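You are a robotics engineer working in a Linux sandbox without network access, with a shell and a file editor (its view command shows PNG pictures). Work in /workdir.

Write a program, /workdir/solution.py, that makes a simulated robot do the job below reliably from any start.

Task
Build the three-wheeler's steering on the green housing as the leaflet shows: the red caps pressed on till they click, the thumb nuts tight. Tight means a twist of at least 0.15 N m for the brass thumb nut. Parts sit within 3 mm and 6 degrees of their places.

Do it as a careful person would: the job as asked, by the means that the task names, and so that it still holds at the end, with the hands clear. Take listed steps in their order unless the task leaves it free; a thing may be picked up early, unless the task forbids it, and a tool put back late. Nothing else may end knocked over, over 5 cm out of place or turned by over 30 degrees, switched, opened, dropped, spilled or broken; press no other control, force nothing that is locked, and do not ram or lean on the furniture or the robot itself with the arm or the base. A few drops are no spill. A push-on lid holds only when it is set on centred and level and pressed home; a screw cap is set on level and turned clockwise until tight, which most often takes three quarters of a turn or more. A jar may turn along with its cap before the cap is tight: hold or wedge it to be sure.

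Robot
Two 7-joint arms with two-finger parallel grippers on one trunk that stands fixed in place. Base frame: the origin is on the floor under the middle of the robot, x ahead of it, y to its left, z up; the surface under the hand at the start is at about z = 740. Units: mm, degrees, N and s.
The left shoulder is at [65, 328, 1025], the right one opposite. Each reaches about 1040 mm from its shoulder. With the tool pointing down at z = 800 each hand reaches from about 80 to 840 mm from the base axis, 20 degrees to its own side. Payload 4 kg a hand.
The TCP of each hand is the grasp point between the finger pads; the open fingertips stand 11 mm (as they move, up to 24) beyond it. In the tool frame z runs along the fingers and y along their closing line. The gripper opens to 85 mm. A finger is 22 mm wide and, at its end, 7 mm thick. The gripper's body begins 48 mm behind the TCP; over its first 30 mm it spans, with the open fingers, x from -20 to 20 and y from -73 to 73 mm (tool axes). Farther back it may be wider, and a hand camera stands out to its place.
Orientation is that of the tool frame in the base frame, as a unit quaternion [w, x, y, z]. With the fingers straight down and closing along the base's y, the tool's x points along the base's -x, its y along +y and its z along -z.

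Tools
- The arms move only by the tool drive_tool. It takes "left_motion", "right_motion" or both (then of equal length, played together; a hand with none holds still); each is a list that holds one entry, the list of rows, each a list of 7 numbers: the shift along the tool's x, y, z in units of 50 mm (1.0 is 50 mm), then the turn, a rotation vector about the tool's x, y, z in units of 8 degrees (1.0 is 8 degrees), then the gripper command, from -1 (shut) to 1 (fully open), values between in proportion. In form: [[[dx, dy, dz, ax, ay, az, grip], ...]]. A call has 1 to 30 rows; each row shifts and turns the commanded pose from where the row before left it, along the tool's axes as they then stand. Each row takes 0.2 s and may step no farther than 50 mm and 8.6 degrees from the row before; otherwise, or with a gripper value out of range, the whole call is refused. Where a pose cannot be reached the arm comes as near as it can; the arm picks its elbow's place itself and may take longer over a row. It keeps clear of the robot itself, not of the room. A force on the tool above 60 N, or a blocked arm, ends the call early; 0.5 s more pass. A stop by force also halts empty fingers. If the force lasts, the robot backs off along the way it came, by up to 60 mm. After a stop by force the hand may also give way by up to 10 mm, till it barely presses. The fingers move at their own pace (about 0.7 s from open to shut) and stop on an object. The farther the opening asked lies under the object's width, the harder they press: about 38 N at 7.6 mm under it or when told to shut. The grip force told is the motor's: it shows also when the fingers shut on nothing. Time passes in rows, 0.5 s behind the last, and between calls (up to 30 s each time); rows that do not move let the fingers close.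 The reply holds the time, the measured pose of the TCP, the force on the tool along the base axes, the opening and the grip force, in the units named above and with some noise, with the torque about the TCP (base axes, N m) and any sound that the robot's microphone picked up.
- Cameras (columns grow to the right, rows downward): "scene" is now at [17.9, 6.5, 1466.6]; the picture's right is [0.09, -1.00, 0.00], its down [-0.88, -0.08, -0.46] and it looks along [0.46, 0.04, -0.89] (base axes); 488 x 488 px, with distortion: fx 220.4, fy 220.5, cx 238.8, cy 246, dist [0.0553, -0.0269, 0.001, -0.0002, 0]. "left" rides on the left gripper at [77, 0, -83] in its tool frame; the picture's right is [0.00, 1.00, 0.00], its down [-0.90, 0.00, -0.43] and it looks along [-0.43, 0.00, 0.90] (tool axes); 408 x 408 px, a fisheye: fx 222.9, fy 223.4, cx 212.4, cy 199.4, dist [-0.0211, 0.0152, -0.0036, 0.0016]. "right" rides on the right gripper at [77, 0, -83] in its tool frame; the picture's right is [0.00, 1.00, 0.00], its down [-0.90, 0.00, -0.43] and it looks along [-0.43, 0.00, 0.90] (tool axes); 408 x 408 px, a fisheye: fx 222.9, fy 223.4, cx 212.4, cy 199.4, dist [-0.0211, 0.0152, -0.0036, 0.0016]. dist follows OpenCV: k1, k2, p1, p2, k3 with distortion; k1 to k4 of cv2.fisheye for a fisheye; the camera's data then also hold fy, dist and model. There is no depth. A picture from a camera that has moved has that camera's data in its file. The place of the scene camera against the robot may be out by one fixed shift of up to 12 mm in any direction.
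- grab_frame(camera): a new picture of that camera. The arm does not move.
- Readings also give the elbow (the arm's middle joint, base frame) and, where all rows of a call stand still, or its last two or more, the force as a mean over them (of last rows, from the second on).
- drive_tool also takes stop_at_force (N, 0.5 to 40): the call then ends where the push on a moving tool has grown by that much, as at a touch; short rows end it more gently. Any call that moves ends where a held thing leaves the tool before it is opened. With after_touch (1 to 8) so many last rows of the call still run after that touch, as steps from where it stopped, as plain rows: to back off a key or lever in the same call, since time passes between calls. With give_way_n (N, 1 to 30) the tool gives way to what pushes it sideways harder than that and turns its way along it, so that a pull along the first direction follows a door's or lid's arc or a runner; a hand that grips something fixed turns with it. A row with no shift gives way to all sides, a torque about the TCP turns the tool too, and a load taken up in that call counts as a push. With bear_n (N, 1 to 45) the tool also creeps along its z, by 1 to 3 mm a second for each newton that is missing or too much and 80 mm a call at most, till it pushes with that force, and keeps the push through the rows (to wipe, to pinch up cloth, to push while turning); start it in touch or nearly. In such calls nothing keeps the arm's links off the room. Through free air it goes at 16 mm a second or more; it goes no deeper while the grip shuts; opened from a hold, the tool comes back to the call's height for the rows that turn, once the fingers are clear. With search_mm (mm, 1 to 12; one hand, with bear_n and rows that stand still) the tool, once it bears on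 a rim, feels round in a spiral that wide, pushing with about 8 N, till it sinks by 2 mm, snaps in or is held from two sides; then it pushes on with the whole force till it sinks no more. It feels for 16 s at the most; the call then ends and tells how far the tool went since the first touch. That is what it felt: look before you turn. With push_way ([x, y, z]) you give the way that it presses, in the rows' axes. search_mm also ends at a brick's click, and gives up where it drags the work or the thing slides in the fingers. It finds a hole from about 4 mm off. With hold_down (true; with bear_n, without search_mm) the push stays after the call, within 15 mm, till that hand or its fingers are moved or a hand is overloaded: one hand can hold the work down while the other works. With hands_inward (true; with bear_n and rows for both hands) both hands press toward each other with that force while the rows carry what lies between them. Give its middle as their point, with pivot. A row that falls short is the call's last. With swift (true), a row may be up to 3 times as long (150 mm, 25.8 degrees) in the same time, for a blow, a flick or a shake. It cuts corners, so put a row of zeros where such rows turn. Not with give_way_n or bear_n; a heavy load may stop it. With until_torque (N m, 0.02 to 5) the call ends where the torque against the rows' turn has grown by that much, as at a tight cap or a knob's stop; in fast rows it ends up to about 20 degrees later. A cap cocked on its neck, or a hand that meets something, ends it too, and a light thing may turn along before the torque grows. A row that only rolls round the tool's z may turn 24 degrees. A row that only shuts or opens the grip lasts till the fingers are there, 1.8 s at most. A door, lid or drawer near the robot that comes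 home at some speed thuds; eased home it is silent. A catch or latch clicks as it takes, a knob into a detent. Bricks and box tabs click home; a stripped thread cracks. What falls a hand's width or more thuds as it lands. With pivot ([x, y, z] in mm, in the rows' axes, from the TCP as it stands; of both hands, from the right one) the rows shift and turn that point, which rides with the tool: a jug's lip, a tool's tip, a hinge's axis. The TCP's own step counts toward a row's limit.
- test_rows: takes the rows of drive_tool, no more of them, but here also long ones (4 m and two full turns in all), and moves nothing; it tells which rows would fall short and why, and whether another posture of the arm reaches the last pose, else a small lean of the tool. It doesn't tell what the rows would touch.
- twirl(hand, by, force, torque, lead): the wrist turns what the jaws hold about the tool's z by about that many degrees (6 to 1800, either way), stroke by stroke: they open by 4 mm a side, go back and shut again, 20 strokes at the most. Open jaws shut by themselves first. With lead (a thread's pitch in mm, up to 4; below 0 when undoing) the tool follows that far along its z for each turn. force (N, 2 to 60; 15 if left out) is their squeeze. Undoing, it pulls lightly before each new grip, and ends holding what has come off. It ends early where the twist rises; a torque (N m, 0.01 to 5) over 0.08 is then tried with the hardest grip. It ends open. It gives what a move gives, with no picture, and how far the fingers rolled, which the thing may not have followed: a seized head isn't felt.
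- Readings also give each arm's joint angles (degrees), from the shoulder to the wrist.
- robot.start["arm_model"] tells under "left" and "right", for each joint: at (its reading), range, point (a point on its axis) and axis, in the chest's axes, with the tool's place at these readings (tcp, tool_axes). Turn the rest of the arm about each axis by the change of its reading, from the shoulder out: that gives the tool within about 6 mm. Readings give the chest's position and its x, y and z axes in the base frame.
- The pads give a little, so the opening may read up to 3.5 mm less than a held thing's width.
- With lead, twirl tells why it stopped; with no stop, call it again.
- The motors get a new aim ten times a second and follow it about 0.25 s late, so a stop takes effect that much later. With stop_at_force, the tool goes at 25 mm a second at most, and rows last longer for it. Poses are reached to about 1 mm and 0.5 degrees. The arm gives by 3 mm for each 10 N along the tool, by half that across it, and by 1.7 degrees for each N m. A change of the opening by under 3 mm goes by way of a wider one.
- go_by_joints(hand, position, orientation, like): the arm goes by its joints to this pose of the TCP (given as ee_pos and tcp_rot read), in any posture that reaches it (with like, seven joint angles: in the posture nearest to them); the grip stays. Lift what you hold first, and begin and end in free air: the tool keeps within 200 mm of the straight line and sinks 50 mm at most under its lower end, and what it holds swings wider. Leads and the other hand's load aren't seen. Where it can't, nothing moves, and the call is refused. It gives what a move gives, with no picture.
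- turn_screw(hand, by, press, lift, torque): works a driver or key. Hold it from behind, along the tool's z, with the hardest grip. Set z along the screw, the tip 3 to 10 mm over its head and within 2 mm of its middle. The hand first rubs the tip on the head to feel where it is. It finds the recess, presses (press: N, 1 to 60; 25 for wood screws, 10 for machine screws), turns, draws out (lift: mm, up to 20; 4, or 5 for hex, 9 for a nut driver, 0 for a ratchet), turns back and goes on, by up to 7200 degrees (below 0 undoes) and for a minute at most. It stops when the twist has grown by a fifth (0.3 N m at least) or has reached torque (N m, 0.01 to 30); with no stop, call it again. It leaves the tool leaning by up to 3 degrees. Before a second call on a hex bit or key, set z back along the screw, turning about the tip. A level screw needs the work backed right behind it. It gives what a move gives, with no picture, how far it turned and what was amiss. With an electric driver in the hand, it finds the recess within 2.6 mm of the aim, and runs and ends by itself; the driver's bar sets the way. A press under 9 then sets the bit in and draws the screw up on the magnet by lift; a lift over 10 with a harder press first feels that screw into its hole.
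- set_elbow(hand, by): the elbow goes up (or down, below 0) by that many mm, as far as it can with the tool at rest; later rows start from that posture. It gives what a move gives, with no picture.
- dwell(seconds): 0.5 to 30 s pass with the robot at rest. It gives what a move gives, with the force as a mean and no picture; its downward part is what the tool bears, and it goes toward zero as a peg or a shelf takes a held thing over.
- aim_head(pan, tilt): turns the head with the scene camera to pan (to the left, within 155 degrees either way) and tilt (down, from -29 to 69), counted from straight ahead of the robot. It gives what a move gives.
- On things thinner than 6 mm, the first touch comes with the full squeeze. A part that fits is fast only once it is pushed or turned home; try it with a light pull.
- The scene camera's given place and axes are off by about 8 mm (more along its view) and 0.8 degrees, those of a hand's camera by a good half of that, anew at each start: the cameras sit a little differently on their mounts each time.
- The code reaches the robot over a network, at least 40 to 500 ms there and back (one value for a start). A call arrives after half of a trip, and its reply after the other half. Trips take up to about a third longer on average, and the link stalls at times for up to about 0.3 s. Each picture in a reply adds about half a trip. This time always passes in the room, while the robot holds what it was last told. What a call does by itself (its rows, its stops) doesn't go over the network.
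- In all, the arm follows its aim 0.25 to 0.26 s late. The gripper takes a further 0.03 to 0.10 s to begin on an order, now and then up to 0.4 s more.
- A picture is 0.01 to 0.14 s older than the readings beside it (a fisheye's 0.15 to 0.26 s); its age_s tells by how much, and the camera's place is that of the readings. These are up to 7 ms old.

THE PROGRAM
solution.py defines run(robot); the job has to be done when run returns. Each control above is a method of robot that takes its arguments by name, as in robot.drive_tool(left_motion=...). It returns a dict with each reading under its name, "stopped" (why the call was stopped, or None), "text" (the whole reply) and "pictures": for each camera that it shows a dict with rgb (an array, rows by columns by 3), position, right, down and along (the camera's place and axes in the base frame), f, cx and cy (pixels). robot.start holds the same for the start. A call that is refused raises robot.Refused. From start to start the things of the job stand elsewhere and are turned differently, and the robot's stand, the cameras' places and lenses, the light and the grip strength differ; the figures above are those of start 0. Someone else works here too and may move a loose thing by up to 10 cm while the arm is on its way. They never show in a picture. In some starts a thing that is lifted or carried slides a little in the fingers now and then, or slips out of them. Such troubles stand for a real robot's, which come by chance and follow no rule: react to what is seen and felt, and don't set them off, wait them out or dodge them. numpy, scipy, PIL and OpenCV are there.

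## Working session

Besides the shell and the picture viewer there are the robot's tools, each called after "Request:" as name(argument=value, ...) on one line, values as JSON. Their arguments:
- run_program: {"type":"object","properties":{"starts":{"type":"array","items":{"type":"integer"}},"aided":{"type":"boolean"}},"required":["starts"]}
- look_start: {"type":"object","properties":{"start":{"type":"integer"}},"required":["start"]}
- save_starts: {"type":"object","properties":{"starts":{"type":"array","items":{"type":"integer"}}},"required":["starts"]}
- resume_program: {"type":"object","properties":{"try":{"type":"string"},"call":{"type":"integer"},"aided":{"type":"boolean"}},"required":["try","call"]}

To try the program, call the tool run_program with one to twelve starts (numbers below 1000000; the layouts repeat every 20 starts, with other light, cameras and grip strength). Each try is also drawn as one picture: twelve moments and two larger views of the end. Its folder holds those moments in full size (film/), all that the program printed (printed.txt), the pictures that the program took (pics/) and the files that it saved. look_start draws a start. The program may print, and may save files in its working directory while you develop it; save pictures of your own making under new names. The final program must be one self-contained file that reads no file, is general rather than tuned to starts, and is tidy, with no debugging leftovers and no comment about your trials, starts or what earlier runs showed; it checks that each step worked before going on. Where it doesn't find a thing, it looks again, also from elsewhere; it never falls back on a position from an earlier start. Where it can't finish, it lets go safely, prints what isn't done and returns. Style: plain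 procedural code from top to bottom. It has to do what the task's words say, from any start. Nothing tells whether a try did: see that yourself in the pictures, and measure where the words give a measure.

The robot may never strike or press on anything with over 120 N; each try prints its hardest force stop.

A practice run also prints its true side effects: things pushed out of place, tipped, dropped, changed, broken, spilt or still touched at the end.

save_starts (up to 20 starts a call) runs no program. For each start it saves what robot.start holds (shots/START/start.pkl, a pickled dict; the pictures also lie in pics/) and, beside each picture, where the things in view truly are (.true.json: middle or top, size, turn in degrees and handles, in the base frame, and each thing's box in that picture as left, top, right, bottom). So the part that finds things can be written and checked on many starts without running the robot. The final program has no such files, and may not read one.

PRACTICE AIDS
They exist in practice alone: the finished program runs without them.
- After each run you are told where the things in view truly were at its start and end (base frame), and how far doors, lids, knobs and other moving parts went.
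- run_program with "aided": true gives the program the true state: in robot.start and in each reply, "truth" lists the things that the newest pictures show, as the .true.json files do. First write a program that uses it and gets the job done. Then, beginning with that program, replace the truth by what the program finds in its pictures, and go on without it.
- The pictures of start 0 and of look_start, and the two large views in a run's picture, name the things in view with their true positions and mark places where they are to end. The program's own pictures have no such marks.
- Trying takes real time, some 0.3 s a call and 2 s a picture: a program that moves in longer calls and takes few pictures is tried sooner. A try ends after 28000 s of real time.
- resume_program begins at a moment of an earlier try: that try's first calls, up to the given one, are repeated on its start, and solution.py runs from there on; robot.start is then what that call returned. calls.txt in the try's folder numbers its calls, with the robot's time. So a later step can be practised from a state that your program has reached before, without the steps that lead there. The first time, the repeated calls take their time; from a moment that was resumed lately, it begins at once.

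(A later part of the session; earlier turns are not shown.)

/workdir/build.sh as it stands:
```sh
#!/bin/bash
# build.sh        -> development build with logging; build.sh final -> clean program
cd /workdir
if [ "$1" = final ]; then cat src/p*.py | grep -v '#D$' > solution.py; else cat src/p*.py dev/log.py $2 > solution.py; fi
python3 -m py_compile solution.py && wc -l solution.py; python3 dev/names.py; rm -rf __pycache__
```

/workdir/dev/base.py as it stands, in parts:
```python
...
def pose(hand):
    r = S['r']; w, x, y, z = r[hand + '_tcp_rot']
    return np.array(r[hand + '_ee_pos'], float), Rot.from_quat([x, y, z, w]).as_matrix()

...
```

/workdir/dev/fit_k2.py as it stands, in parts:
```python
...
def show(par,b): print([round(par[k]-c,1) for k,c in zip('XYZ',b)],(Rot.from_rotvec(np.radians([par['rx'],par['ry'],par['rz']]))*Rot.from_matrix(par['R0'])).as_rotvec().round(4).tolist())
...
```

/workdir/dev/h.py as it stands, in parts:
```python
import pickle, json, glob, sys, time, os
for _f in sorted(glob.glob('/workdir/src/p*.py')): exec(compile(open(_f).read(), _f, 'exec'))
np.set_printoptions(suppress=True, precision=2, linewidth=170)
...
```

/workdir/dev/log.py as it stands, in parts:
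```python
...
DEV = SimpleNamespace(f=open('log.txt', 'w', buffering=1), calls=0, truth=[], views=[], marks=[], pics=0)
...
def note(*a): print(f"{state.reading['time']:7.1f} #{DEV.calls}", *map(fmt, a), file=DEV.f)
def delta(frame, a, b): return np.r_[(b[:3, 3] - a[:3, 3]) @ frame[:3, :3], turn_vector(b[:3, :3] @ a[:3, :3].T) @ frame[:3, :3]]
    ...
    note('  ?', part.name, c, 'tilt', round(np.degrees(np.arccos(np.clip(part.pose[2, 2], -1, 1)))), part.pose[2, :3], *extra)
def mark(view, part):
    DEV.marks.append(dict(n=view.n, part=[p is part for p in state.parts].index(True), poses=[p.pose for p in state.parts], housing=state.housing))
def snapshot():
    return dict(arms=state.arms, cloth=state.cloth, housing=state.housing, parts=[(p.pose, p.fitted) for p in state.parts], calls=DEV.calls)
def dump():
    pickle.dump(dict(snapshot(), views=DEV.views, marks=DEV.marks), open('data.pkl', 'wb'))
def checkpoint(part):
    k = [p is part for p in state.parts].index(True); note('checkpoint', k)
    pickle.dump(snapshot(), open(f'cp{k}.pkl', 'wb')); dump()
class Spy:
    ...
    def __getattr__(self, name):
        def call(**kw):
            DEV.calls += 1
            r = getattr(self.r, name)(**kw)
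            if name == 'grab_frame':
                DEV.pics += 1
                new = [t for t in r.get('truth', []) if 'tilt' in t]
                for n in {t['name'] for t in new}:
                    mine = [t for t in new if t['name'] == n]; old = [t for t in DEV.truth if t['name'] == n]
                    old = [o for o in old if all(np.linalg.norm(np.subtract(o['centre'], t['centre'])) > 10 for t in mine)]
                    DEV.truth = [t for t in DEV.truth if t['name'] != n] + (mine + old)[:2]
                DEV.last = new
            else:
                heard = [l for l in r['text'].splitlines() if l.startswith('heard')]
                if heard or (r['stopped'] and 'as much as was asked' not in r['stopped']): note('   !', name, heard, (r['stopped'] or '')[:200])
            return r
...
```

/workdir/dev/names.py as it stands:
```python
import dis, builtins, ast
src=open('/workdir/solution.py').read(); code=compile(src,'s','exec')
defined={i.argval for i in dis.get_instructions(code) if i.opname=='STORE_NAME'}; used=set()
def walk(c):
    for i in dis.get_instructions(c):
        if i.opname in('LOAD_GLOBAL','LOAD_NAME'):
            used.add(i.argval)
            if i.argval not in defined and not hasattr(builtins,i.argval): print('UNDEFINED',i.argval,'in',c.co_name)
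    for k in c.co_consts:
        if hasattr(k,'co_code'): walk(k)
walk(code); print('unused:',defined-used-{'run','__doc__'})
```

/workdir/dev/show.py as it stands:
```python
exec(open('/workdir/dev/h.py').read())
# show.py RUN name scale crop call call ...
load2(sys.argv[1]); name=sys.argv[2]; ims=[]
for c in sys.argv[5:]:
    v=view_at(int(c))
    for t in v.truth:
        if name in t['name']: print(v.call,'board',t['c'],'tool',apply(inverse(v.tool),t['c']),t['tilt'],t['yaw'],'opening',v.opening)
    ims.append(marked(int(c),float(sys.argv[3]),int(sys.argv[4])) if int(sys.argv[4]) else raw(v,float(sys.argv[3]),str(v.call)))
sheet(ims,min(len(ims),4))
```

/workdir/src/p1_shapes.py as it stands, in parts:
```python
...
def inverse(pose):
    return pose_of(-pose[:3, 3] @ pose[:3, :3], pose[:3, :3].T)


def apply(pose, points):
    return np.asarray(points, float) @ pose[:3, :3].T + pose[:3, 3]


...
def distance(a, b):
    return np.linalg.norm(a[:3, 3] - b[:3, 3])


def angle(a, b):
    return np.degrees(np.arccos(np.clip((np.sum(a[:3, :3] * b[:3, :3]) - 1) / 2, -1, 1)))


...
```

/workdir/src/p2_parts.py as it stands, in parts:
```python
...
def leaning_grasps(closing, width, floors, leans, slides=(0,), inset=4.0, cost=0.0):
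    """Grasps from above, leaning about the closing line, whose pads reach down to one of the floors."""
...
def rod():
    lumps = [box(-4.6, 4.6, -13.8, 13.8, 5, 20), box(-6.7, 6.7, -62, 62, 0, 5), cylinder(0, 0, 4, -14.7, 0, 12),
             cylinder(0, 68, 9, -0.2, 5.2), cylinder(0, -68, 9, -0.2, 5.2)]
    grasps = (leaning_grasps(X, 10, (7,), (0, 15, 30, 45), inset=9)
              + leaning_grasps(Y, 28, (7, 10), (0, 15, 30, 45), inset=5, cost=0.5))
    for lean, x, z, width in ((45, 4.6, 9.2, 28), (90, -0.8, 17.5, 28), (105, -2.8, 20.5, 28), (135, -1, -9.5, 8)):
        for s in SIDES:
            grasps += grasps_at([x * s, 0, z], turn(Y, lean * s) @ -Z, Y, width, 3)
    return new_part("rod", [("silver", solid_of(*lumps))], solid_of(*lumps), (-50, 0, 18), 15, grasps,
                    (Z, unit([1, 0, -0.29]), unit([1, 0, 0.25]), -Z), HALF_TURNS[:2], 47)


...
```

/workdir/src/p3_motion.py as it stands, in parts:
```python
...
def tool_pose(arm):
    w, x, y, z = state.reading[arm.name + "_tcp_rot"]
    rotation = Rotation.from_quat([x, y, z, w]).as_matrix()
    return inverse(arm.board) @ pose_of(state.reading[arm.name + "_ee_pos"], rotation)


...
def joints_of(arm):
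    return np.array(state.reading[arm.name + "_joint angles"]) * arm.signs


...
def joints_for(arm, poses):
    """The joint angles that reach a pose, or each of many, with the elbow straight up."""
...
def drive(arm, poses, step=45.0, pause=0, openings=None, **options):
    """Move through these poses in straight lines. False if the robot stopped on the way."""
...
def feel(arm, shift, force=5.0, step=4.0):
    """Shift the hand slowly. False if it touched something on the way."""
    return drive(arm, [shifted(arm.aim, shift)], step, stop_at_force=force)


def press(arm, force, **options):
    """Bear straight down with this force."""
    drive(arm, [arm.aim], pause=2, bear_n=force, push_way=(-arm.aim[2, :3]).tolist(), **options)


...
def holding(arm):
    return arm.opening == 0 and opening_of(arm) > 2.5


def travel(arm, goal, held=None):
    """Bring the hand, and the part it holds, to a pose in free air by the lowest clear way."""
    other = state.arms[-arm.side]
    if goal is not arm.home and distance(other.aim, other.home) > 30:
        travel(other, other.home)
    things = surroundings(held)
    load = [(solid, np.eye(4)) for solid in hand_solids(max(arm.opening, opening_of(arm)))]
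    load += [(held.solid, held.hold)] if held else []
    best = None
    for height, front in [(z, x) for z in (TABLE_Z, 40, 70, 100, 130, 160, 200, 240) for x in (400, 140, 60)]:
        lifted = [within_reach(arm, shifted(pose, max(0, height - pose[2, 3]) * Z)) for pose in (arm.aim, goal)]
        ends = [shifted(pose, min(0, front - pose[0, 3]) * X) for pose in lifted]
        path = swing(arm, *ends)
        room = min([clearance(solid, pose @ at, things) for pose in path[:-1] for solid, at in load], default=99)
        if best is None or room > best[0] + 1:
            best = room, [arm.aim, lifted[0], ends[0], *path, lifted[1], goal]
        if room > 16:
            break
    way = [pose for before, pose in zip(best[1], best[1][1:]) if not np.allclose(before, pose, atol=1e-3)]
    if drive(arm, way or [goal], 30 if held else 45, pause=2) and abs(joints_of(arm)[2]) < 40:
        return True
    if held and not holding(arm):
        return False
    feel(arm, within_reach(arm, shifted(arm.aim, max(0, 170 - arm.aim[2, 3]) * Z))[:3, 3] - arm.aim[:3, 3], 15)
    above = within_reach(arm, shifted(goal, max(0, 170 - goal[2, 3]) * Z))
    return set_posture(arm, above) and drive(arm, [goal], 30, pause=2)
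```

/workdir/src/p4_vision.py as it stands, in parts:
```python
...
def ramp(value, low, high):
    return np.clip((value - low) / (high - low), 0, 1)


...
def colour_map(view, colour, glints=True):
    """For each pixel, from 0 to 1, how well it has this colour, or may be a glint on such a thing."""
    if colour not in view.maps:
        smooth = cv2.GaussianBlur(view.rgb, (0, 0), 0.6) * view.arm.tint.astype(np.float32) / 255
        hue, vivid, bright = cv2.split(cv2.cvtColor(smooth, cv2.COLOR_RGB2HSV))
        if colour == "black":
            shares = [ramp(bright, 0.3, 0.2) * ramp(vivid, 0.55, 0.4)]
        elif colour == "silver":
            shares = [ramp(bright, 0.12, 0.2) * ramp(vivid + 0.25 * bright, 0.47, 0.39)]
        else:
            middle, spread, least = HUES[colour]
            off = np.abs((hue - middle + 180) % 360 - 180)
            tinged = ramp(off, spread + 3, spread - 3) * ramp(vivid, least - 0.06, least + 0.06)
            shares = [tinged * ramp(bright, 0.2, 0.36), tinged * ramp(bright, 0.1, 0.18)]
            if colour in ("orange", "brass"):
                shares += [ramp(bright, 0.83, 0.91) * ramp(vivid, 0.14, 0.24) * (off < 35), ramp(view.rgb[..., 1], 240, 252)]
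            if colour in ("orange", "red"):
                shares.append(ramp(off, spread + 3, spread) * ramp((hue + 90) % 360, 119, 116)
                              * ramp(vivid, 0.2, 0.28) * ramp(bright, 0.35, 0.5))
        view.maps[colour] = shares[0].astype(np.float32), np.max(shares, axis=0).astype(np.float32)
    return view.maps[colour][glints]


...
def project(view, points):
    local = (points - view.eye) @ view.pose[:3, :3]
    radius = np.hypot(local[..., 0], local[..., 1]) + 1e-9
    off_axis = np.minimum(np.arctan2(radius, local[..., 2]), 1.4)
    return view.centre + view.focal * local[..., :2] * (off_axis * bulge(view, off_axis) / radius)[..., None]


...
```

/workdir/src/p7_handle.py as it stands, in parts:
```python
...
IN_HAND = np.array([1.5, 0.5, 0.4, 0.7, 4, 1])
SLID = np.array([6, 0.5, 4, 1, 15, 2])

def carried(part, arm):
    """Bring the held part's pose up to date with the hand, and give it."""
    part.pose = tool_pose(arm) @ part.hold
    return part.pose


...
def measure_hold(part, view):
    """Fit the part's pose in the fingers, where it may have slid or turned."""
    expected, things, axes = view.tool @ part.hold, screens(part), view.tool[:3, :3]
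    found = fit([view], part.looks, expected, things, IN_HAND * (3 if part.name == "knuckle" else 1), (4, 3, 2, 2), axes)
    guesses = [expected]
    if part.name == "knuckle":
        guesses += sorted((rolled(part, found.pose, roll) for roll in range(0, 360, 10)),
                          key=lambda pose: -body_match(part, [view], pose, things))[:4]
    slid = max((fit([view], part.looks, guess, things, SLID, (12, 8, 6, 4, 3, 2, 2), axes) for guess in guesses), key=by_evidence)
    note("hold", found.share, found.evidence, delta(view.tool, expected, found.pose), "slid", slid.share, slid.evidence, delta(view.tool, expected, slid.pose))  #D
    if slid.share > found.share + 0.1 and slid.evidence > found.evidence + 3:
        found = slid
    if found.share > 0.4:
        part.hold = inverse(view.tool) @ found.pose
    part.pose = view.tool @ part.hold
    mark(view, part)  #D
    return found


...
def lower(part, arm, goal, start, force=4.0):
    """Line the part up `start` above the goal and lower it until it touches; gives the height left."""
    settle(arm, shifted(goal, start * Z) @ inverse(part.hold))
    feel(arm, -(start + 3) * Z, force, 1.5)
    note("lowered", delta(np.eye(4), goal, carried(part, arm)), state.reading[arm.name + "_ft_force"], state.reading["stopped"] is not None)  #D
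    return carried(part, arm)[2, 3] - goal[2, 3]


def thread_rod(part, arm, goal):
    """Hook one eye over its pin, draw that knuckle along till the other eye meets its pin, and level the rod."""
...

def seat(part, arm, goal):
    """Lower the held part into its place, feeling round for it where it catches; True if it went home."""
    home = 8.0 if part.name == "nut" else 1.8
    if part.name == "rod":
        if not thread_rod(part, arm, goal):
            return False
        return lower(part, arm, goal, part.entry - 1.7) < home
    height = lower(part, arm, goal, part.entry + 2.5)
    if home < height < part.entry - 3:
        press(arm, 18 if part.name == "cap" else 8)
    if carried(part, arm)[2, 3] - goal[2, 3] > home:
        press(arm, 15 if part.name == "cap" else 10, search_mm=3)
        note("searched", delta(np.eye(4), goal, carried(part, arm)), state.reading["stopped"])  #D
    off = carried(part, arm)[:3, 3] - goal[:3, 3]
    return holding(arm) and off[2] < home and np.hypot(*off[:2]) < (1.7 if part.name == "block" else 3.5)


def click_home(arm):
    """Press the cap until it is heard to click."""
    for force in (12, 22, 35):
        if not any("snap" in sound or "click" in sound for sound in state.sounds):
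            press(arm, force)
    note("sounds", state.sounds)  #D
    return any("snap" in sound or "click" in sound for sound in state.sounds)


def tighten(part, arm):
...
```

View /workdir/pics/m.png

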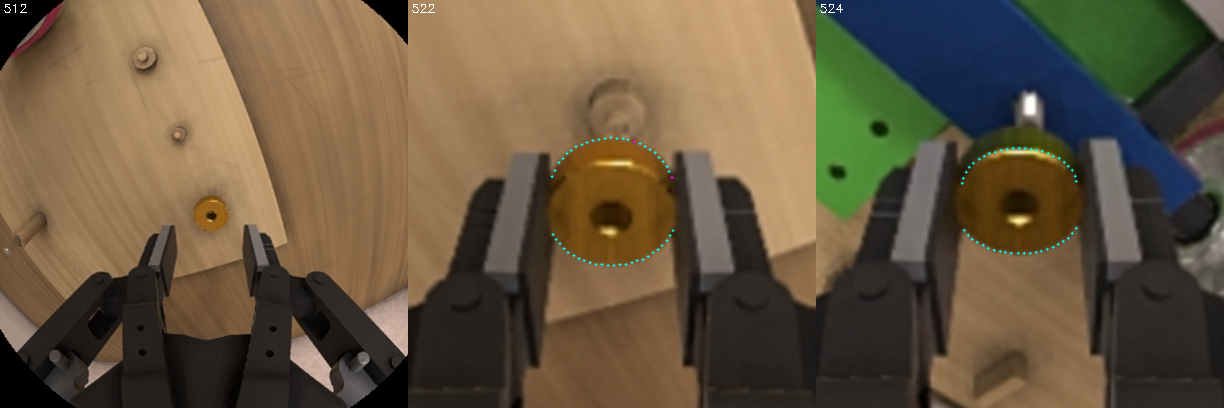

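```bash
cd /workdir && export OMP_NUM_THREADS=1 OPENBLAS_NUM_THREADS=1 && cat > dev/ed.py <<'EOF'
import glob
def rep(old, new, n=1):
    hits=[f for f in sorted(glob.glob('/workdir/src/p*.py'))+['/workdir/dev/log.py'] if old in open(f).read()]
    assert len(hits)==1, (hits, old[:70])
    s=open(hits[0]).read(); assert s.count(old)==n, (s.count(old), old[:70])
    open(hits[0],'w').write(s.replace(old,new))
def func(name, new):
    """replace a whole top-level function"""
    hits=[f for f in sorted(glob.glob('/workdir/src/p*.py')) if f'\ndef {name}(' in open(f).read()]
    assert len(hits)==1, (hits, name)
    s=open(hits[0]).read(); i=s.index(f'\ndef {name}(')+1; j=s.find('\n\n\n',i); j=len(s) if j<0 else j
    open(hits[0],'w').write(s[:i]+new.strip('\n')+(s[j:] or '\n') if new.strip() else s[:i]+s[j+3:])
EOF
python3 - <<'EOF'
exec(open('dev/ed.py').read())
rep("""            if colour in ("orange", "red"):
""","""            if colour == "brass":
                shares.append(ramp(np.abs(hue - 68), 20, 16) * ramp(vivid, 0.3, 0.4))
            if colour in ("orange", "red"):
""")
rep("SLID = np.array([6, 0.5, 4, 1, 15, 2])","SLID = np.array([1.5, 0.5, 4, 1, 10, 2])")
rep("""    if slid.share > found.share + 0.1 and slid.evidence > found.evidence + 3:
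""","""    in_picture = project(view, apply(slid.pose, part.solid.points)) - project(view, apply(found.pose, part.solid.points))
    if slid.share > found.share + 0.15 and slid.evidence > found.evidence + 3 and np.abs(in_picture).mean() > 0.7:
""")
rep("""leaning_grasps(X, 10, (7,), (0, 15, 30, 45), inset=9)
              + leaning_grasps(Y, 28, (7, 10), (0, 15, 30, 45), inset=5, cost=0.5))""","""leaning_grasps(X, 10, (7,), (0, 15, 30, 45), inset=9, cost=8)
              + leaning_grasps(Y, 28, (7, 10), (0, 15, 30, 45), inset=5))""")
func('seat','''
def seat(part, arm, goal):
    """Lower the held part into its place, feeling round for it where it catches; True if it went home."""
    home = 8.0 if part.name == "nut" else 1.8
    if part.name == "rod" and not thread_rod(part, arm, goal):
        return False
    height = lower(part, arm, goal, part.entry + (-2.5 if part.name == "rod" else 2.5))
    if home - 0.8 < height < part.entry - 3:
        press(arm, 18 if part.name == "cap" else 7)
    if carried(part, arm)[2, 3] - goal[2, 3] > home:
        press(arm, 15 if part.name == "cap" else 10, search_mm=3)
        note("searched", delta(np.eye(4), goal, carried(part, arm)))  #D
    off = carried(part, arm)[:3, 3] - goal[:3, 3]
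    if not holding(arm) or off[2] > home or np.hypot(*off[:2]) > (1.9 if part.name == "block" else 4):
        return False
    return part.name != "nut" or on_stud(arm)


def on_stud(arm):
    """Whether the held nut resists a small push to the side."""
    start = arm.aim
    caught = not feel(arm, 3.5 * start[:3, 1], 4, 0.7)
    drive(arm, [start], 2)
    note("on stud", caught)  #D
    return caught
''')
rep("""    if held and not holding(arm):
        return False
""","""    note("TRAVEL FAILED", goal[:3, 3], goal[:3, 2], distance(goal, tool_pose(arm)), angle(goal, tool_pose(arm)), joints_of(arm), joints_for(arm, goal))  #D
    if held and not holding(arm):
        return False
""")
rep("""def mark(view, part):
""","""def mark(view, part):
    if holding(view.arm):
        q = part.solid.points; c = apply(part.pose, (q.min(0) + q.max(0)) / 2)
        ts = [(apply(inverse(view.arm.board), t['centre']), t) for t in DEV.last if part.name in t['name']]
        if ts:
            tc, t = min(ts, key=lambda x: np.linalg.norm(x[0] - c))
            note('  intool', part.name, apply(inverse(view.tool), tc), 'err', (c - tc) @ view.tool[:3, :3], 'tilt', round(np.degrees(np.arccos(np.clip(part.pose[2, 2], -1, 1)))), t['tilt'])
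""")
rep("'as much as was asked' not in r['stopped'])","'as much as was asked' not in r['stopped'] and 'it sank and' not in r['stopped'])")
EOF
./build.sh
```

```text
1668 solution.py
unused: {'copy', 'LEVEL', 'os'}
```

Request:
run_program(starts=[3,4,7,8,1,9,15,17], aided=true)

```text
start 3: the program ran to its end; ended at 1615 s after 602 calls; force stops 0; side effects: none; picture: runs/014_start3/film.png
truly, at the start (base frame, mm): white nylon bush middle [516.0, 281.0, 762.0], turned -90.0 degrees; pink wheel knuckle middle [742.0, 431.0, 777.0], turned -180.0 degrees; yellow return block middle [672.0, 143.0, 760.0], turned 32.0 degrees; white nylon bush middle [516.0, -109.0, 762.0], turned -90.0 degrees; pink wheel knuckle middle [658.0, -205.0, 782.0], turned -63.0 degrees; yellow return block middle [658.0, 23.0, 760.0], turned -99.0 degrees; silver track rod middle [726.0, 191.0, 772.0], turned -90.0 degrees; blue clamp plate middle [726.0, -19.0, 766.0], turned -90.0 degrees; orange reflector middle [478.0, 110.0, 766.0], turned -92.0 degrees; red push-on cap middle [516.0, 341.0, 766.0], turned 90.0 degrees; brass thumb nut middle [516.0, 401.0, 766.0], turned 90.0 degrees; red push-on cap middle [516.0, -169.0, 766.0], turned 90.0 degrees; brass thumb nut middle [516.0, -229.0, 766.0], turned 90.0 degrees; green steering housing middle [588.0, 86.0, 811.0], turned -90.0 degrees; steering board middle [616.0, 86.0, 776.0], turned -90.0 degrees
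truly, at the end (base frame, mm): pink wheel knuckle middle [582.0, 178.0, 807.0], turned -90.0 degrees; yellow return block middle [536.0, 103.0, 800.0], turned 90.0 degrees; pink wheel knuckle middle [583.0, -7.0, 807.0], turned -89.0 degrees; yellow return block middle [536.0, 67.0, 800.0], turned -90.0 degrees; silver track rod middle [536.0, 85.0, 813.0], turned -90.0 degrees; blue clamp plate middle [586.0, 85.0, 825.0], turned -90.0 degrees; orange reflector middle [508.0, 85.0, 806.0], turned -90.0 degrees; red push-on cap middle [535.0, 154.0, 821.0], turned 97.0 degrees; brass thumb nut middle [586.0, 118.0, 835.0], turned 31.0 degrees; red push-on cap middle [536.0, 16.0, 821.0], turned 148.0 degrees; brass thumb nut middle [586.0, 54.0, 835.0], turned 102.0 degrees; green steering housing middle [587.0, 86.0, 811.0], turned -90.0 degrees; red towel middle [425.0, -659.0, 759.0], its own corners [[329.0, -710.0, 758.0], [354.0, -578.0, 743.0], [364.0, -581.0, 758.0], [449.0, -731.0, 781.0]], 29% lying open; steering board middle [616.0, 86.0, 776.0], turned -90.0 degrees
The steering is built.

start 4: the program ran to its end; ended at 782 s after 335 calls; force stops 0; side effects: none; picture: runs/014_start4/film.png
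truly, at the start (base frame, mm): white nylon bush middle [516.0, 281.0, 762.0], turned -90.0 degrees; pink wheel knuckle middle [830.0, 401.0, 770.0], turned -12.0 degrees; yellow return block middle [558.0, 461.0, 760.0], turned 40.0 degrees; white nylon bush middle [516.0, -109.0, 762.0], turned -90.0 degrees; pink wheel knuckle middle [622.0, -276.0, 782.0], turned 131.0 degrees; yellow return block middle [468.0, -148.0, 760.0], turned -31.0 degrees; silver track rod middle [577.0, 264.0, 769.0], turned -106.0 degrees; blue clamp plate middle [726.0, -19.0, 766.0], turned -90.0 degrees; orange reflector middle [609.0, -71.0, 766.0], turned -171.0 degrees; red push-on cap middle [516.0, 341.0, 766.0], turned 90.0 degrees; brass thumb nut middle [516.0, 401.0, 766.0], turned 90.0 degrees; red push-on cap middle [516.0, -169.0, 766.0], turned 90.0 degrees; brass thumb nut middle [516.0, -229.0, 766.0], turned 90.0 degrees; green steering housing middle [588.0, 86.0, 811.0], turned -90.0 degrees; steering board middle [616.0, 86.0, 776.0], turned -90.0 degrees
truly, at the end (base frame, mm): white nylon bush middle [585.0, 155.0, 794.0], turned -88.0 degrees; pink wheel knuckle middle [830.0, 401.0, 770.0], turned -12.0 degrees; yellow return block middle [535.0, 105.0, 800.0], turned 91.0 degrees; white nylon bush middle [585.0, 19.0, 794.0], turned -59.0 degrees; pink wheel knuckle middle [622.0, -276.0, 782.0], turned 131.0 degrees; yellow return block middle [536.0, 68.0, 800.0], turned 90.0 degrees; silver track rod middle [577.0, 264.0, 769.0], turned -106.0 degrees; blue clamp plate middle [726.0, -19.0, 766.0], turned -90.0 degrees; orange reflector middle [508.0, 87.0, 806.0], turned -90.0 degrees; red push-on cap middle [516.0, 341.0, 766.0], turned 90.0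 degrees; brass thumb nut middle [516.0, 401.0, 766.0], turned 90.0 degrees; red push-on cap middle [516.0, -169.0, 766.0], turned 90.0 degrees; brass thumb nut middle [516.0, -229.0, 766.0], turned 90.0 degrees; green steering housing middle [587.0, 87.0, 811.0], turned -90.0 degrees; red towel middle [425.0, -659.0, 759.0], its own corners [[329.0, -710.0, 758.0], [354.0, -578.0, 743.0], [364.0, -581.0, 758.0], [449.0, -731.0, 781.0]], 29% lying open; steering board middle [616.0, 86.0, 776.0], turned -90.0 degrees
Not fitted: knuckle, knuckle, rod, cap, cap, plate, nut, nut

start 7: the program ran to its end; ended at 481 s after 185 calls; force stops 0; side effects: none; picture: runs/014_start7/film.png
truly, at the start (base frame, mm): white nylon bush middle [516.0, 231.0, 762.0], turned -90.0 degrees; pink wheel knuckle middle [629.0, 496.0, 770.0], turned 145.0 degrees; yellow return block middle [707.0, 255.0, 760.0], turned 13.0 degrees; white nylon bush middle [516.0, -159.0, 762.0], turned -90.0 degrees; pink wheel knuckle middle [711.0, -316.0, 782.0], turned 73.0 degrees; yellow return block middle [637.0, -137.0, 760.0], turned -45.0 degrees; silver track rod middle [726.0, 141.0, 772.0], turned -90.0 degrees; blue clamp plate middle [726.0, -69.0, 766.0], turned -90.0 degrees; orange reflector middle [428.0, -280.0, 754.0], turned 7.0 degrees; red push-on cap middle [516.0, 291.0, 766.0], turned 90.0 degrees; brass thumb nut middle [516.0, 351.0, 766.0], turned 90.0 degrees; red push-on cap middle [516.0, -219.0, 766.0], turned 90.0 degrees; brass thumb nut middle [516.0, -279.0, 766.0], turned 90.0 degrees; green steering housing middle [587.0, 36.0, 811.0], turned -90.0 degrees; steering board middle [616.0, 36.0, 776.0], turned -90.0 degrees
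truly, at the end (base frame, mm): white nylon bush middle [516.0, 231.0, 762.0], turned -90.0 degrees; pink wheel knuckle middle [629.0, 496.0, 770.0], turned 145.0 degrees; yellow return block middle [707.0, 255.0, 760.0], turned 13.0 degrees; white nylon bush middle [516.0, -159.0, 762.0], turned -90.0 degrees; pink wheel knuckle middle [711.0, -316.0, 782.0], turned 73.0 degrees; yellow return block middle [637.0, -137.0, 760.0], turned -45.0 degrees; silver track rod middle [726.0, 141.0, 772.0], turned -90.0 degrees; blue clamp plate middle [726.0, -69.0, 766.0], turned -90.0 degrees; orange reflector middle [428.0, -280.0, 754.0], turned 7.0 degrees; red push-on cap middle [516.0, 291.0, 766.0], turned 90.0 degrees; brass thumb nut middle [516.0, 351.0, 766.0], turned 90.0 degrees; red push-on cap middle [516.0, -219.0, 766.0], turned 90.0 degrees; brass thumb nut middle [516.0, -279.0, 766.0], turned 90.0 degrees; green steering housing middle [587.0, 36.0, 811.0], turned -90.0 degrees
Not fitted: reflector, block, block, bush, bush, knuckle, knuckle, rod, cap, cap, plate, nut, nut

start 8: the program ran to its end; ended at 1581 s after 600 calls; force stops 0; side effects: none; picture: runs/014_start8/film.png
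truly, at the start (base frame, mm): white nylon bush middle [516.0, 281.0, 762.0], turned -90.0 degrees; pink wheel knuckle middle [646.0, 302.0, 782.0], turned -11.0 degrees; yellow return block middle [724.0, 446.0, 760.0], turned 115.0 degrees; white nylon bush middle [516.0, -109.0, 762.0], turned -90.0 degrees; pink wheel knuckle middle [768.0, -277.0, 776.0], turned 39.0 degrees; yellow return block middle [653.0, -28.0, 760.0], turned -16.0 degrees; silver track rod middle [727.0, 211.0, 770.0], turned 66.0 degrees; blue clamp plate middle [726.0, -19.0, 766.0], turned -90.0 degrees; orange reflector middle [497.0, 8.0, 766.0], turned -170.0 degrees; red push-on cap middle [516.0, 341.0, 766.0], turned 90.0 degrees; brass thumb nut middle [516.0, 401.0, 766.0], turned 90.0 degrees; red push-on cap middle [516.0, -169.0, 766.0], turned 90.0 degrees; brass thumb nut middle [516.0, -229.0, 766.0], turned 90.0 degrees; green steering housing middle [588.0, 86.0, 811.0], turned -90.0 degrees; steering board middle [616.0, 86.0, 776.0], turned -90.0 degrees
truly, at the end (base frame, mm): pink wheel knuckle middle [581.0, 178.0, 807.0], turned -89.0 degrees; yellow return block middle [535.0, 103.0, 800.0], turned 91.0 degrees; pink wheel knuckle middle [584.0, -7.0, 807.0], turned -89.0 degrees; yellow return block middle [536.0, 67.0, 800.0], turned 91.0 degrees; silver track rod middle [536.0, 85.0, 813.0], turned 91.0 degrees; blue clamp plate middle [587.0, 85.0, 825.0], turned -89.0 degrees; orange reflector middle [508.0, 85.0, 806.0], turned -89.0 degrees; red push-on cap middle [535.0, 154.0, 821.0], turned 102.0 degrees; brass thumb nut middle [586.0, 118.0, 835.0], turned 38.0 degrees; red push-on cap middle [537.0, 16.0, 821.0], turned 144.0 degrees; brass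 thumb nut middle [586.0, 54.0, 835.0], turned 103.0 degrees; green steering housing middle [588.0, 86.0, 811.0], turned -89.0 degrees; red towel middle [425.0, -659.0, 759.0], its own corners [[329.0, -710.0, 758.0], [354.0, -578.0, 743.0], [364.0, -581.0, 758.0], [449.0, -731.0, 781.0]], 29% lying open; steering board middle [616.0, 86.0, 776.0], turned -90.0 degrees
The steering is built.

start 1: the program ran to its end; ended at 994 s after 501 calls; force stops 0; side effects: none; picture: runs/014_start1/film.png
truly, at the start (base frame, mm): white nylon bush middle [616.0, 231.0, 762.0], turned -90.0 degrees; pink wheel knuckle middle [560.0, 181.0, 777.0], turned -11.0 degrees; yellow return block middle [637.0, -68.0, 760.0], turned -149.0 degrees; white nylon bush middle [616.0, -159.0, 762.0], turned -90.0 degrees; pink wheel knuckle middle [701.0, -277.0, 782.0], turned 12.0 degrees; yellow return block middle [518.0, -259.0, 748.0], turned -56.0 degrees; silver track rod middle [826.0, 141.0, 772.0], turned -90.0 degrees; blue clamp plate middle [826.0, -69.0, 766.0], turned -90.0 degrees; orange reflector middle [700.0, -178.0, 766.0], turned -179.0 degrees; red push-on cap middle [616.0, 291.0, 766.0], turned 90.0 degrees; brass thumb nut middle [616.0, 351.0, 766.0], turned 90.0 degrees; red push-on cap middle [616.0, -219.0, 766.0], turned 90.0 degrees; brass thumb nut middle [616.0, -279.0, 766.0], turned 90.0 degrees; green steering housing middle [687.0, 36.0, 811.0], turned -90.0 degrees; steering board middle [716.0, 36.0, 776.0], turned -90.0 degrees
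truly, at the end (base frame, mm): white nylon bush middle [687.0, 104.0, 794.0], turned -81.0 degrees; pink wheel knuckle middle [683.0, 129.0, 807.0], turned -90.0 degrees; yellow return block middle [636.0, 55.0, 800.0], turned 89.0 degrees; white nylon bush middle [686.0, -31.0, 794.0], turned 90.0 degrees; pink wheel knuckle middle [682.0, -56.0, 807.0], turned -90.0 degrees; yellow return block middle [636.0, 19.0, 800.0], turned -91.0 degrees; silver track rod middle [636.0, 37.0, 812.0], turned -91.0 degrees; blue clamp plate middle [826.0, -69.0, 766.0], turned -90.0 degrees; orange reflector middle [609.0, 38.0, 806.0], turned -91.0 degrees; red push-on cap middle [636.0, 105.0, 821.0], turned 101.0 degrees; brass thumb nut middle [616.0, 351.0, 766.0], turned 90.0 degrees; red push-on cap middle [635.0, -32.0, 821.0], turned 103.0 degrees; brass thumb nut middle [616.0, -279.0, 766.0], turned 90.0 degrees
Not fitted: plate, nut, nut

start 9: the program ran to its end; ended at 932 s after 428 calls; force stops 0; side effects: none; picture: runs/014_start9/film.png
truly, at the start (base frame, mm): white nylon bush middle [516.0, 131.0, 762.0], turned -90.0 degrees; pink wheel knuckle middle [574.0, 444.0, 770.0], turned -13.0 degrees; yellow return block middle [449.0, 195.0, 748.0], turned -7.0 degrees; white nylon bush middle [516.0, -259.0, 762.0], turned -90.0 degrees; pink wheel knuckle middle [727.0, -389.0, 782.0], turned -168.0 degrees; yellow return block middle [565.0, -233.0, 760.0], turned 47.0 degrees; silver track rod middle [658.0, 139.0, 769.0], turned 166.0 degrees; blue clamp plate middle [726.0, -169.0, 766.0], turned -90.0 degrees; orange reflector middle [648.0, -142.0, 766.0], turned 71.0 degrees; red push-on cap middle [516.0,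 191.0, 766.0], turned 90.0 degrees; brass thumb nut middle [516.0, 251.0, 766.0], turned 90.0 degrees; red push-on cap middle [516.0, -319.0, 766.0], turned 90.0 degrees; brass thumb nut middle [516.0, -379.0, 766.0], turned 90.0 degrees; green steering housing middle [588.0, -64.0, 811.0], turned -90.0 degrees; steering board middle [616.0, -64.0, 776.0], turned -90.0 degrees
truly, at the end (base frame, mm): white nylon bush middle [586.0, 5.0, 794.0], turned -80.0 degrees; pink wheel knuckle middle [287.0, -273.0, 770.0], turned -105.0 degrees; yellow return block middle [537.0, -46.0, 800.0], turned -89.0 degrees; white nylon bush middle [587.0, -132.0, 794.0], turned -67.0 degrees; pink wheel knuckle middle [727.0, -389.0, 782.0], turned -168.0 degrees; yellow return block middle [536.0, -82.0, 800.0], turned 91.0 degrees; silver track rod middle [658.0, 139.0, 769.0], turned 166.0 degrees; blue clamp plate middle [726.0, -169.0, 766.0], turned -90.0 degrees; orange reflector middle [509.0, -64.0, 806.0], turned 90.0 degrees; red push-on cap middle [516.0, 191.0, 766.0], turned 90.0 degrees; brass thumb nut middle [516.0, 251.0, 766.0], turned 90.0 degrees; red push-on cap middle [516.0, -319.0, 766.0], turned 90.0 degrees; brass thumb nut middle [516.0, -379.0, 766.0], turned 90.0 degrees; green steering housing middle [588.0, -64.0, 811.0], turned -90.0 degrees
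Not fitted: knuckle, knuckle, rod, cap, cap, plate, nut, nut

start 15: the program ran to its end; ended at 1477 s after 539 calls; force stops 0; side effects: none; picture: runs/014_start15/film.png
truly, at the start (base frame, mm): white nylon bush middle [516.0, 231.0, 762.0], turned -90.0 degrees; pink wheel knuckle middle [746.0, 395.0, 777.0], turned -96.0 degrees; yellow return block middle [589.0, 369.0, 760.0], turned -141.0 degrees; white nylon bush middle [516.0, -159.0, 762.0], turned -90.0 degrees; pink wheel knuckle middle [702.0, -301.0, 782.0], turned 101.0 degrees; yellow return block middle [498.0, -375.0, 748.0], turned 9.0 degrees; silver track rod middle [726.0, 141.0, 772.0], turned -90.0 degrees; blue clamp plate middle [726.0, -69.0, 766.0], turned -90.0 degrees; orange reflector middle [759.0, -191.0, 766.0], turned -177.0 degrees; red push-on cap middle [516.0, 291.0, 766.0], turned 90.0 degrees; brass thumb nut middle [516.0, 351.0, 766.0], turned 90.0 degrees; red push-on cap middle [516.0, -219.0, 766.0], turned 90.0 degrees; brass thumb nut middle [516.0, -279.0, 766.0], turned 90.0 degrees; green steering housing middle [587.0, 36.0, 811.0], turned -90.0 degrees; steering board middle [616.0, 36.0, 776.0], turned -90.0 degrees
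truly, at the end (base frame, mm): pink wheel knuckle middle [582.0, 128.0, 807.0], turned -90.0 degrees; yellow return block middle [536.0, 53.0, 800.0], turned -90.0 degrees; pink wheel knuckle middle [583.0, -57.0, 807.0], turned -89.0 degrees; yellow return block middle [536.0, 17.0, 800.0], turned 90.0 degrees; silver track rod middle [536.0, 35.0, 813.0], turned -90.0 degrees; blue clamp plate middle [586.0, 35.0, 825.0], turned -90.0 degrees; orange reflector middle [508.0, 35.0, 806.0], turned -90.0 degrees; red push-on cap middle [535.0, 104.0, 821.0], turned 100.0 degrees; brass thumb nut middle [586.0, 68.0, 835.0], turned 38.0 degrees; red push-on cap middle [536.0, -34.0, 821.0], turned -109.0 degrees; brass thumb nut middle [586.0, 4.0, 835.0], turned 100.0 degrees; green steering housing middle [587.0, 36.0, 811.0], turned -90.0 degrees
The steering is built.

start 17: the program ran to its end; ended at 1878 s after 668 calls; force stops 0; side effects: none; picture: runs/014_start17/film.png
truly, at the start (base frame, mm): white nylon bush middle [566.0, 281.0, 762.0], turned -90.0 degrees; pink wheel knuckle middle [665.0, 295.0, 782.0], turned 83.0 degrees; yellow return block middle [498.0, 29.0, 748.0], turned -91.0 degrees; white nylon bush middle [566.0, -109.0, 762.0], turned -90.0 degrees; pink wheel knuckle middle [685.0, -103.0, 782.0], turned -118.0 degrees; yellow return block middle [544.0, -313.0, 748.0], turned 160.0 degrees; silver track rod middle [786.0, 168.0, 772.0], turned -76.0 degrees; blue clamp plate middle [776.0, -19.0, 766.0], turned -90.0 degrees; orange reflector middle [832.0, -197.0, 754.0], turned 75.0 degrees; red push-on cap middle [566.0, 341.0, 766.0], turned 90.0 degrees; brass thumb nut middle [566.0, 401.0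, 766.0], turned 90.0 degrees; red push-on cap middle [566.0, -169.0, 766.0], turned 90.0 degrees; brass thumb nut middle [566.0, -229.0, 766.0], turned 90.0 degrees; green steering housing middle [637.0, 86.0, 811.0], turned -90.0 degrees; steering board middle [666.0, 86.0, 776.0], turned -90.0 degrees
truly, at the end (base frame, mm): pink wheel knuckle middle [632.0, 179.0, 807.0], turned -89.0 degrees; yellow return block middle [586.0, 104.0, 800.0], turned -89.0 degrees; pink wheel knuckle middle [633.0, -6.0, 807.0], turned -89.0 degrees; yellow return block middle [586.0, 67.0, 800.0], turned 90.0 degrees; silver track rod middle [586.0, 86.0, 813.0], turned -90.0 degrees; blue clamp plate middle [636.0, 87.0, 825.0], turned -89.0 degrees; orange reflector middle [558.0, 85.0, 806.0], turned 91.0 degrees; red push-on cap middle [585.0, 154.0, 821.0], turned 103.0 degrees; brass thumb nut middle [636.0, 118.0, 835.0], turned 16.0 degrees; red push-on cap middle [586.0, 17.0, 821.0], turned -93.0 degrees; brass thumb nut middle [636.0, 54.0, 835.0], turned 71.0 degrees; red towel middle [475.0, -659.0, 759.0], its own corners [[379.0, -710.0, 758.0], [404.0, -578.0, 743.0], [414.0, -581.0, 758.0], [499.0, -730.0, 781.0]], 29% lying open; green steering housing middle [637.0, 86.0, 811.0], turned -90.0 degrees
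The steering is built.
```

```bash
cd /workdir
cat > dev/ev.sh <<'EOF'
#!/bin/bash
# unusual events of the runs
for d in /workdir/runs/$1; do echo "## ${d##*/} $(tail -1 $d/log.txt)"; python3 - $d/log.txt <<'PY'
import sys,re
cur=None; seen={}; 
for l in open(sys.argv[1]):
    l=re.sub(' +',' ',l.strip()); w=l.split(' ',2); b=w[2]
    if b.startswith('====='):
        again=b==cur; cur=b
        if not again: continue
    elif not re.search(r'NO PLAN|NOT FOUND|LOST|REPLAN|TRAVEL|no travel|MISSING|examined.*False|^! (?!.*snap)(?!twirl.*rose to)|draw out|on stud False|rest \(|[A-Z]{4,}:',b): continue
    k=(cur,b[:8]); seen[k]=seen.get(k,0)+1
    if seen[k]<=2: print(' ',w[1],(cur or '')[6:].replace('.00',''),'|','again' if b.startswith('==') else b[:170])
PY
done
EOF
chmod +x dev/ev.sh; dev/ev.sh '014*' | grep -v TRAVEL; grep -h TRAVEL runs/014*/log.txt | wc -l; grep -h -B1 TRAVEL runs/014*/log.txt | sed 's/  */ /g' | cut -c1-230 | head -20
```

```text
## 014_start1   994.4 #501 END cpu 36.16
  #198 bush -68 | ! drive_tool [] stopped in row 2 (right hand): the held thing left the tool; the commanded pose is now the measured one
  #198 bush -68 | LOST
  #200 bush -68 | again
  #220 bush -68 | ! drive_tool ['heard: thud'] stopped in row 11 (right hand): the held thing left the tool; the commanded pose is now the measured one
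  #220 bush -68 | LOST
  #222 bush -68 | again
  #442 plate 0 | NO PLAN
  #442 plate 0 | again
  #448 plate 0 | NO PLAN
  #448 plate 0 | again
## 014_start15  1477.2 #539 END cpu 28.90
## 014_start17  1877.3 #668 END cpu 37.99
  #106 reflector 0 | again
  #247 bush 68 | ! drive_tool ['heard: thud'] stopped in row 5 (left hand): the held thing left the tool; the commanded pose is now the measured one
  #247 bush 68 | LOST
  #249 bush 68 | again
## 014_start3  1614.5 #602 END cpu 34.36
  #44  | ? reflector MISSING
  #63 reflector 0 | MOVE right 40 cost 10.80 stand 0 tool [ 0.7 -0. -0.7] rest ([-175. -300. -38.] [0. 0. 1.])
  #82 reflector 0 | again
## 014_start4   782.0 #335 END cpu 25.44
  #234 knuckle 68 | no travel
  #234 knuckle 68 | again
  #245 knuckle 68 | no travel
  #245 knuckle 68 | again
## 014_start7   481.2 #185 END cpu 13.96
  #58 reflector 0 | no travel
  #58 reflector 0 | again
  #71 reflector 0 | no travel
  #71 reflector 0 | again
  #112 reflector 0 | ! drive_tool [] stopped in row 5 (left hand): the arm was blocked (hand on the other arm); the commanded pose is now the measured one
## 014_start8  1580.8 #600 END cpu 36.90
  #56 reflector 0 | draw out [-10. 0. 0.]
  #316 rod 0 | examined rod [200.3 49. -33.6] False
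  #338 rod 0 | MOVE right 8 cost 17.77 stand 0 tool [ 0.6 -0.1 -0.8] rest ([-270.4 206. -41.9] [ 1. 0. -0.3])
  #342 rod 0 | again
## 014_start9   931.6 #428 END cpu 52.96
  #234 knuckle 68 | MOVE left 24 cost 14.41 stand 12 tool [-0.4 0.1 -0.9] rest ([-251.9 -325.8 -29.5] [-0.6 0.6 -0.6])
  #245 knuckle 68 | REPLAN (13.12 False)
  #247 knuckle 68 | ! drive_tool [] stopped in row 16 (right hand): the arm was blocked (hand on the other arm); the commanded pose is now the measured one
  #251 knuckle 68 | ! drive_tool ['heard: thud']
  #252 knuckle 68 | again
  #274 knuckle 68 | no travel
  #274 knuckle 68 | again
  #290 knuckle 68 | no travel
101
 38.1 #13 TRAVEL FAILED [ -5.7 15.6 125.5] [ 0.1 -0.3 -1. ] 0.66 0.21 [ -3.1 57. -40.6 51.1 22.5 67.4 38.9] [-17.5 51.5 -0. 52.1 -15.1 66.3 57.4]
--
 152.5 #78 MOVE right 26 cost 2.29 stand 0 tool [-0.1 0.2 -1. ] rest None
 157.3 #79 TRAVEL FAILED [ -40.4 -118.5 28.2] [-0.1 0.2 -1. ] 0.80 0.24 [ 0.5 66.1 44.7 52.3 -26.3 73.8 -89.9] [ 16. 59.3 0. 53.1 15.2 72.2 -110.5]
--
 187.7 #94 lowered [ 0. 0.1 0.2 0.2 -0.3 -0.3] [-0.2, 0.0, 2.1] False
 194.8 #97 TRAVEL FAILED [-51. 16.2 83. ] [ 0. 0. -1.] 1.68 0.72 [ 45.3 64.6 -47.9 38. 44.1 86.4 133.8] [ 33. 61.1 0. 36.8 1.3 79.9 148. ]
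--
 226.0 #111 MOVE right 16 cost 2.51 stand 0 tool [-0. 0. -1.] rest None
 230.3 #112 TRAVEL FAILED [-161.8 -304.3 15.8] [-0. 0. -1.] 1.23 0.21 [-20.2 47.8 45.5 99.5 -42.5 51.3 -80.5] [ 7.7 38.4 0. 100.5 0. 41.1 -116.9]
--
 266.4 #135 lowered [ 0.1 0.2 0.7 -0.1 0.1 -0.4] [0.2, 0.5, 0.4] True
 277.4 #139 TRAVEL FAILED [-51. -19.5 83. ] [ 0. 0. -1.] 0.67 0.44 [ 44.2 60.8 -43.4 46. 39.1 81.8 129.6] [ 30.5 57.3 0. 45.2 1.5 75.5 145.3]
--
 374.6 #188 MOVE right 20.50 cost 0.39 stand 0 tool [ 0. -0. -1.] rest None
 378.6 #189 TRAVEL FAILED [ -69.9 -195.3 27.9] [ 0. -0. -1.] 1.25 0.28 [ -4.4 57.8 45.9 72.7 -41.8 66.3 -87.9] [ 17.1 49.1 0. 73.8 -0. 57.1 -115.2]
--
 413.4 #206 MOVE right 20.50 cost 0.39 stand 0 tool [ 0. 0. -1.] rest None
 419.3 #207 TRAVEL FAILED [ -69.6 -195.7 27.9] [ 0. 0. -1.] 0.74 0.46 [ 42.1 57.3 -52.7 75.6 46.1 68.6 90.8] [ 17.1 49.1 0. 73.8 -0. 57.1 121.5]
--
```

```bash
cd /workdir && cat > dev/st.py <<'EOF'
import sys,re,glob,numpy as np,collections
np.set_printoptions(suppress=True,precision=1,linewidth=200)
num=lambda s:[float(x) for x in re.findall(r'-?\d+\.?\d*',s)]
S=collections.defaultdict(list)
for f in sorted(glob.glob(f'/workdir/runs/{sys.argv[1]}/log.txt')):
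    last=None
    for l in open(f):
        w=l.split(None,2); b=w[2]
        if b.startswith('====='): name=b.split()[1]
        if b.startswith('gripped'): last=None; S['grip',name].append([num(b)[0]-num(b)[1]])
        if b.startswith('intool'):
            n=num(b); S['holderr',name].append(n[3:6]+[n[6]-n[7]])
            if last is not None and np.linalg.norm(np.subtract(n[:3],last))>1.6 or np.linalg.norm(n[3:6])>2 or abs(n[6]-n[7])>4: print(f.split('/')[3],w[1],re.sub(' +',' ',b.strip()),'was',last)
            last=n[:3]
        if b.startswith('sits'): n=num(b); S['sits',name].append([n[0]*10]+n[2:])
        if b.startswith('searched'): S['searched',name].append(num(b)[:3])
for k,v in sorted(S.items()):
    if len(sys.argv)>2 and k[0] in sys.argv[2:]: print(*k,len(v),'min',np.min(v,0),'max',np.max(v,0))
EOF
python3 dev/st.py '014*' holderr sits searched | sed 's/  */ /g'; grep -h 'twirled' runs/014*/log.txt | sed 's/  */ /g' | cut -c1-150 | head -6;  grep -c levelled runs/014*/log.txt | tr '\n' ' '
```

```text
014_start1 #240 intool bush [ 0.1 0.1 23.5] err [-0.6 0.3 0. ] tilt 0 177 was None
014_start1 #242 intool bush [-0.3 -0.1 23.4] err [0.3 0.1 0.1] tilt 2 177 was [0.1, 0.1, 23.5]
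014_start17 #61 intool reflector [-5.3 -0.6 28.6] err [ 1.5 1.4 -3.3] tilt 2 0 was [-4.7, -0.1, 24.9]
014_start17 #70 intool reflector [-5.8 -0.3 27.8] err [ 2.1 1.3 -2.5] tilt 1 1 was [-5.3, -0.6, 28.6]
014_start17 #79 intool reflector [-6.3 0.1 28.1] err [ 2.4 1. -2.8] tilt 2 2 was [-5.8, -0.3, 27.8]
014_start17 #85 intool reflector [-6.3 0.2 27.5] err [ 2.6 0.8 -2.1] tilt 1 1 was [-6.3, 0.1, 28.1]
014_start17 #94 intool reflector [-5.3 -0.1 27.8] err [ 1.6 1.1 -2.4] tilt 1 1 was [-6.3, 0.2, 27.5]
014_start17 #354 intool knuckle [-2.8 23.4 42.6] err [-0.6 0.1 1.4] tilt 1 0 was [-3.4, 24.5, 43.8]
014_start17 #390 intool knuckle [ -3.9 -24.1 40.7] err [-0.6 0.2 1.9] tilt 34 35 was None
holderr block 29 min [-0.8 -0.8 -0.8 -2. ] max [1. 1. 1.2 2. ]
holderr bush 30 min [ -0.6 -1. -0.4 -177. ] max [1.2 0.6 1.3 2. ]
holderr cap 20 min [-0.1 -0.8 -0.5 -3. ] max [1.1 0.9 1. 4. ]
holderr knuckle 21 min [-0.8 -1.1 -0.8 -2. ] max [0.5 1.1 1.9 2. ]
holderr nut 16 min [-0.3 -0.3 -0.5 -1. ] max [0.7 1. 1.2 3. ]
holderr plate 8 min [-1.4 0. -0.4 0. ] max [0.3 0.8 1.1 0. ]
holderr reflector 21 min [-0.1 -0.2 -3.3 -2. ] max [2.6 1.4 0.8 2. ]
holderr rod 10 min [-0.8 -0.5 -0.1 -3. ] max [0.1 0.4 1.6 3. ]
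searched block 2 min [-1.4 -1.9 0.1] max [0.8 1.1 0.3]
searched bush 6 min [-1.5 -1.9 -0.3] max [0.6 0.7 0.2]
searched knuckle 2 min [ 0.1 0.1 -1.4] max [0.5 0.2 0. ]
searched nut 1 min [0. 0.3 5.9] max [0. 0.3 5.9]
searched plate 1 min [ 0. 0.4 -0.4] max [ 0. 0.4 -0.4]
searched reflector 6 min [ 0.1 -2.6 -0.4] max [2.7 1.5 3.4]
sits block 14 min [ 8.4 -1. -0.6 -0.5 -1.7 -0.8 -0.7] max [9.6 0.4 0.3 0.6 2.2 2.6 1.7]
sits bush 14 min [ 8.3 -0.8 -0.7 0.2 -1.3 -0.4 -0.5] max [ 9.3 -0. 0.6 1.8 2.7 2. 1.6]
sits cap 10 min [ 8. -0.5 -1.3 -0.9 -0.7 -1.7 -1.2] max [ 8.9 0.1 0.7 -0.3 2.4 0.5 1.9]
sits knuckle 10 min [ 6.2 -1. -0.8 -1. -1.8 -0.4 -0.3] max [ 7.1 -0.1 0.9 -0.2 2.2 1.1 2.8]
sits nut 8 min [ 7.3 -0.7 -0.2 0.4 -4.5 -0.6 -1.1] max [ 8. -0.2 0.4 1. 2.1 2.9 2. ]
sits plate 4 min [ 8.7 -0.2 -0.9 -0.5 -0.1 -0.8 -0.1] max [9.1 0.2 0.6 0.6 0.1 2.8 0.1]
sits reflector 7 min [ 7.5 -0.4 -0.5 0. -0.1 -0.3 -0.5] max [9.5 0.7 0.5 0.8 1. 4.9 0.9]
sits rod 5 min [ 7.7 -0.4 -0.6 -0.7 -0.1 -2.8 -0.3] max [ 8.6 0.7 0.3 -0.1 0.2 -1.6 0. ]
 1033.2 #456 twirled 4.58 [-0.6 0.7] ['head pan, tilt: [0.0, 52.0]', 'fingers rolled: 800.0', 'strokes: 5']
 1114.1 #465 twirled 3.69 [0.1 0.3] ['head pan, tilt: [0.0, 52.0]', 'fingers rolled: 900.0', 'strokes: 6']
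 1171.3 #470 twirled 2.78 [-0.2 0.9] ['fingers rolled: 476.0', 'strokes: 5', 'stopped: the twist at the wrist rose to the torque asked for']
 1312.1 #513 twirled 3.87 [-0.4 -1.1] ['head pan, tilt: [0.0, 52.0]', 'fingers rolled: 800.0', 'strokes: 5']
 1391.0 #520 twirled 2.67 [ 0.2 -0.9] ['head pan, tilt: [0.0, 52.0]', 'fingers rolled: 900.0', 'strokes: 6']
 1451.5 #529 twirled 2.36 [ 0.2 -0.7] ['fingers rolled: 476.0', 'strokes: 5', 'stopped: the twist at the wrist rose to the torque asked for']
runs/014_start1/log.txt:1 runs/014_start15/log.txt:1 runs/014_start17/log.txt:1 runs/014_start3/log.txt:1 runs/014_start4/log.txt:0 runs/014_start7/log.txt:0 runs/014_start8/log.txt:1 runs/014_start9/log.txt:0 
```

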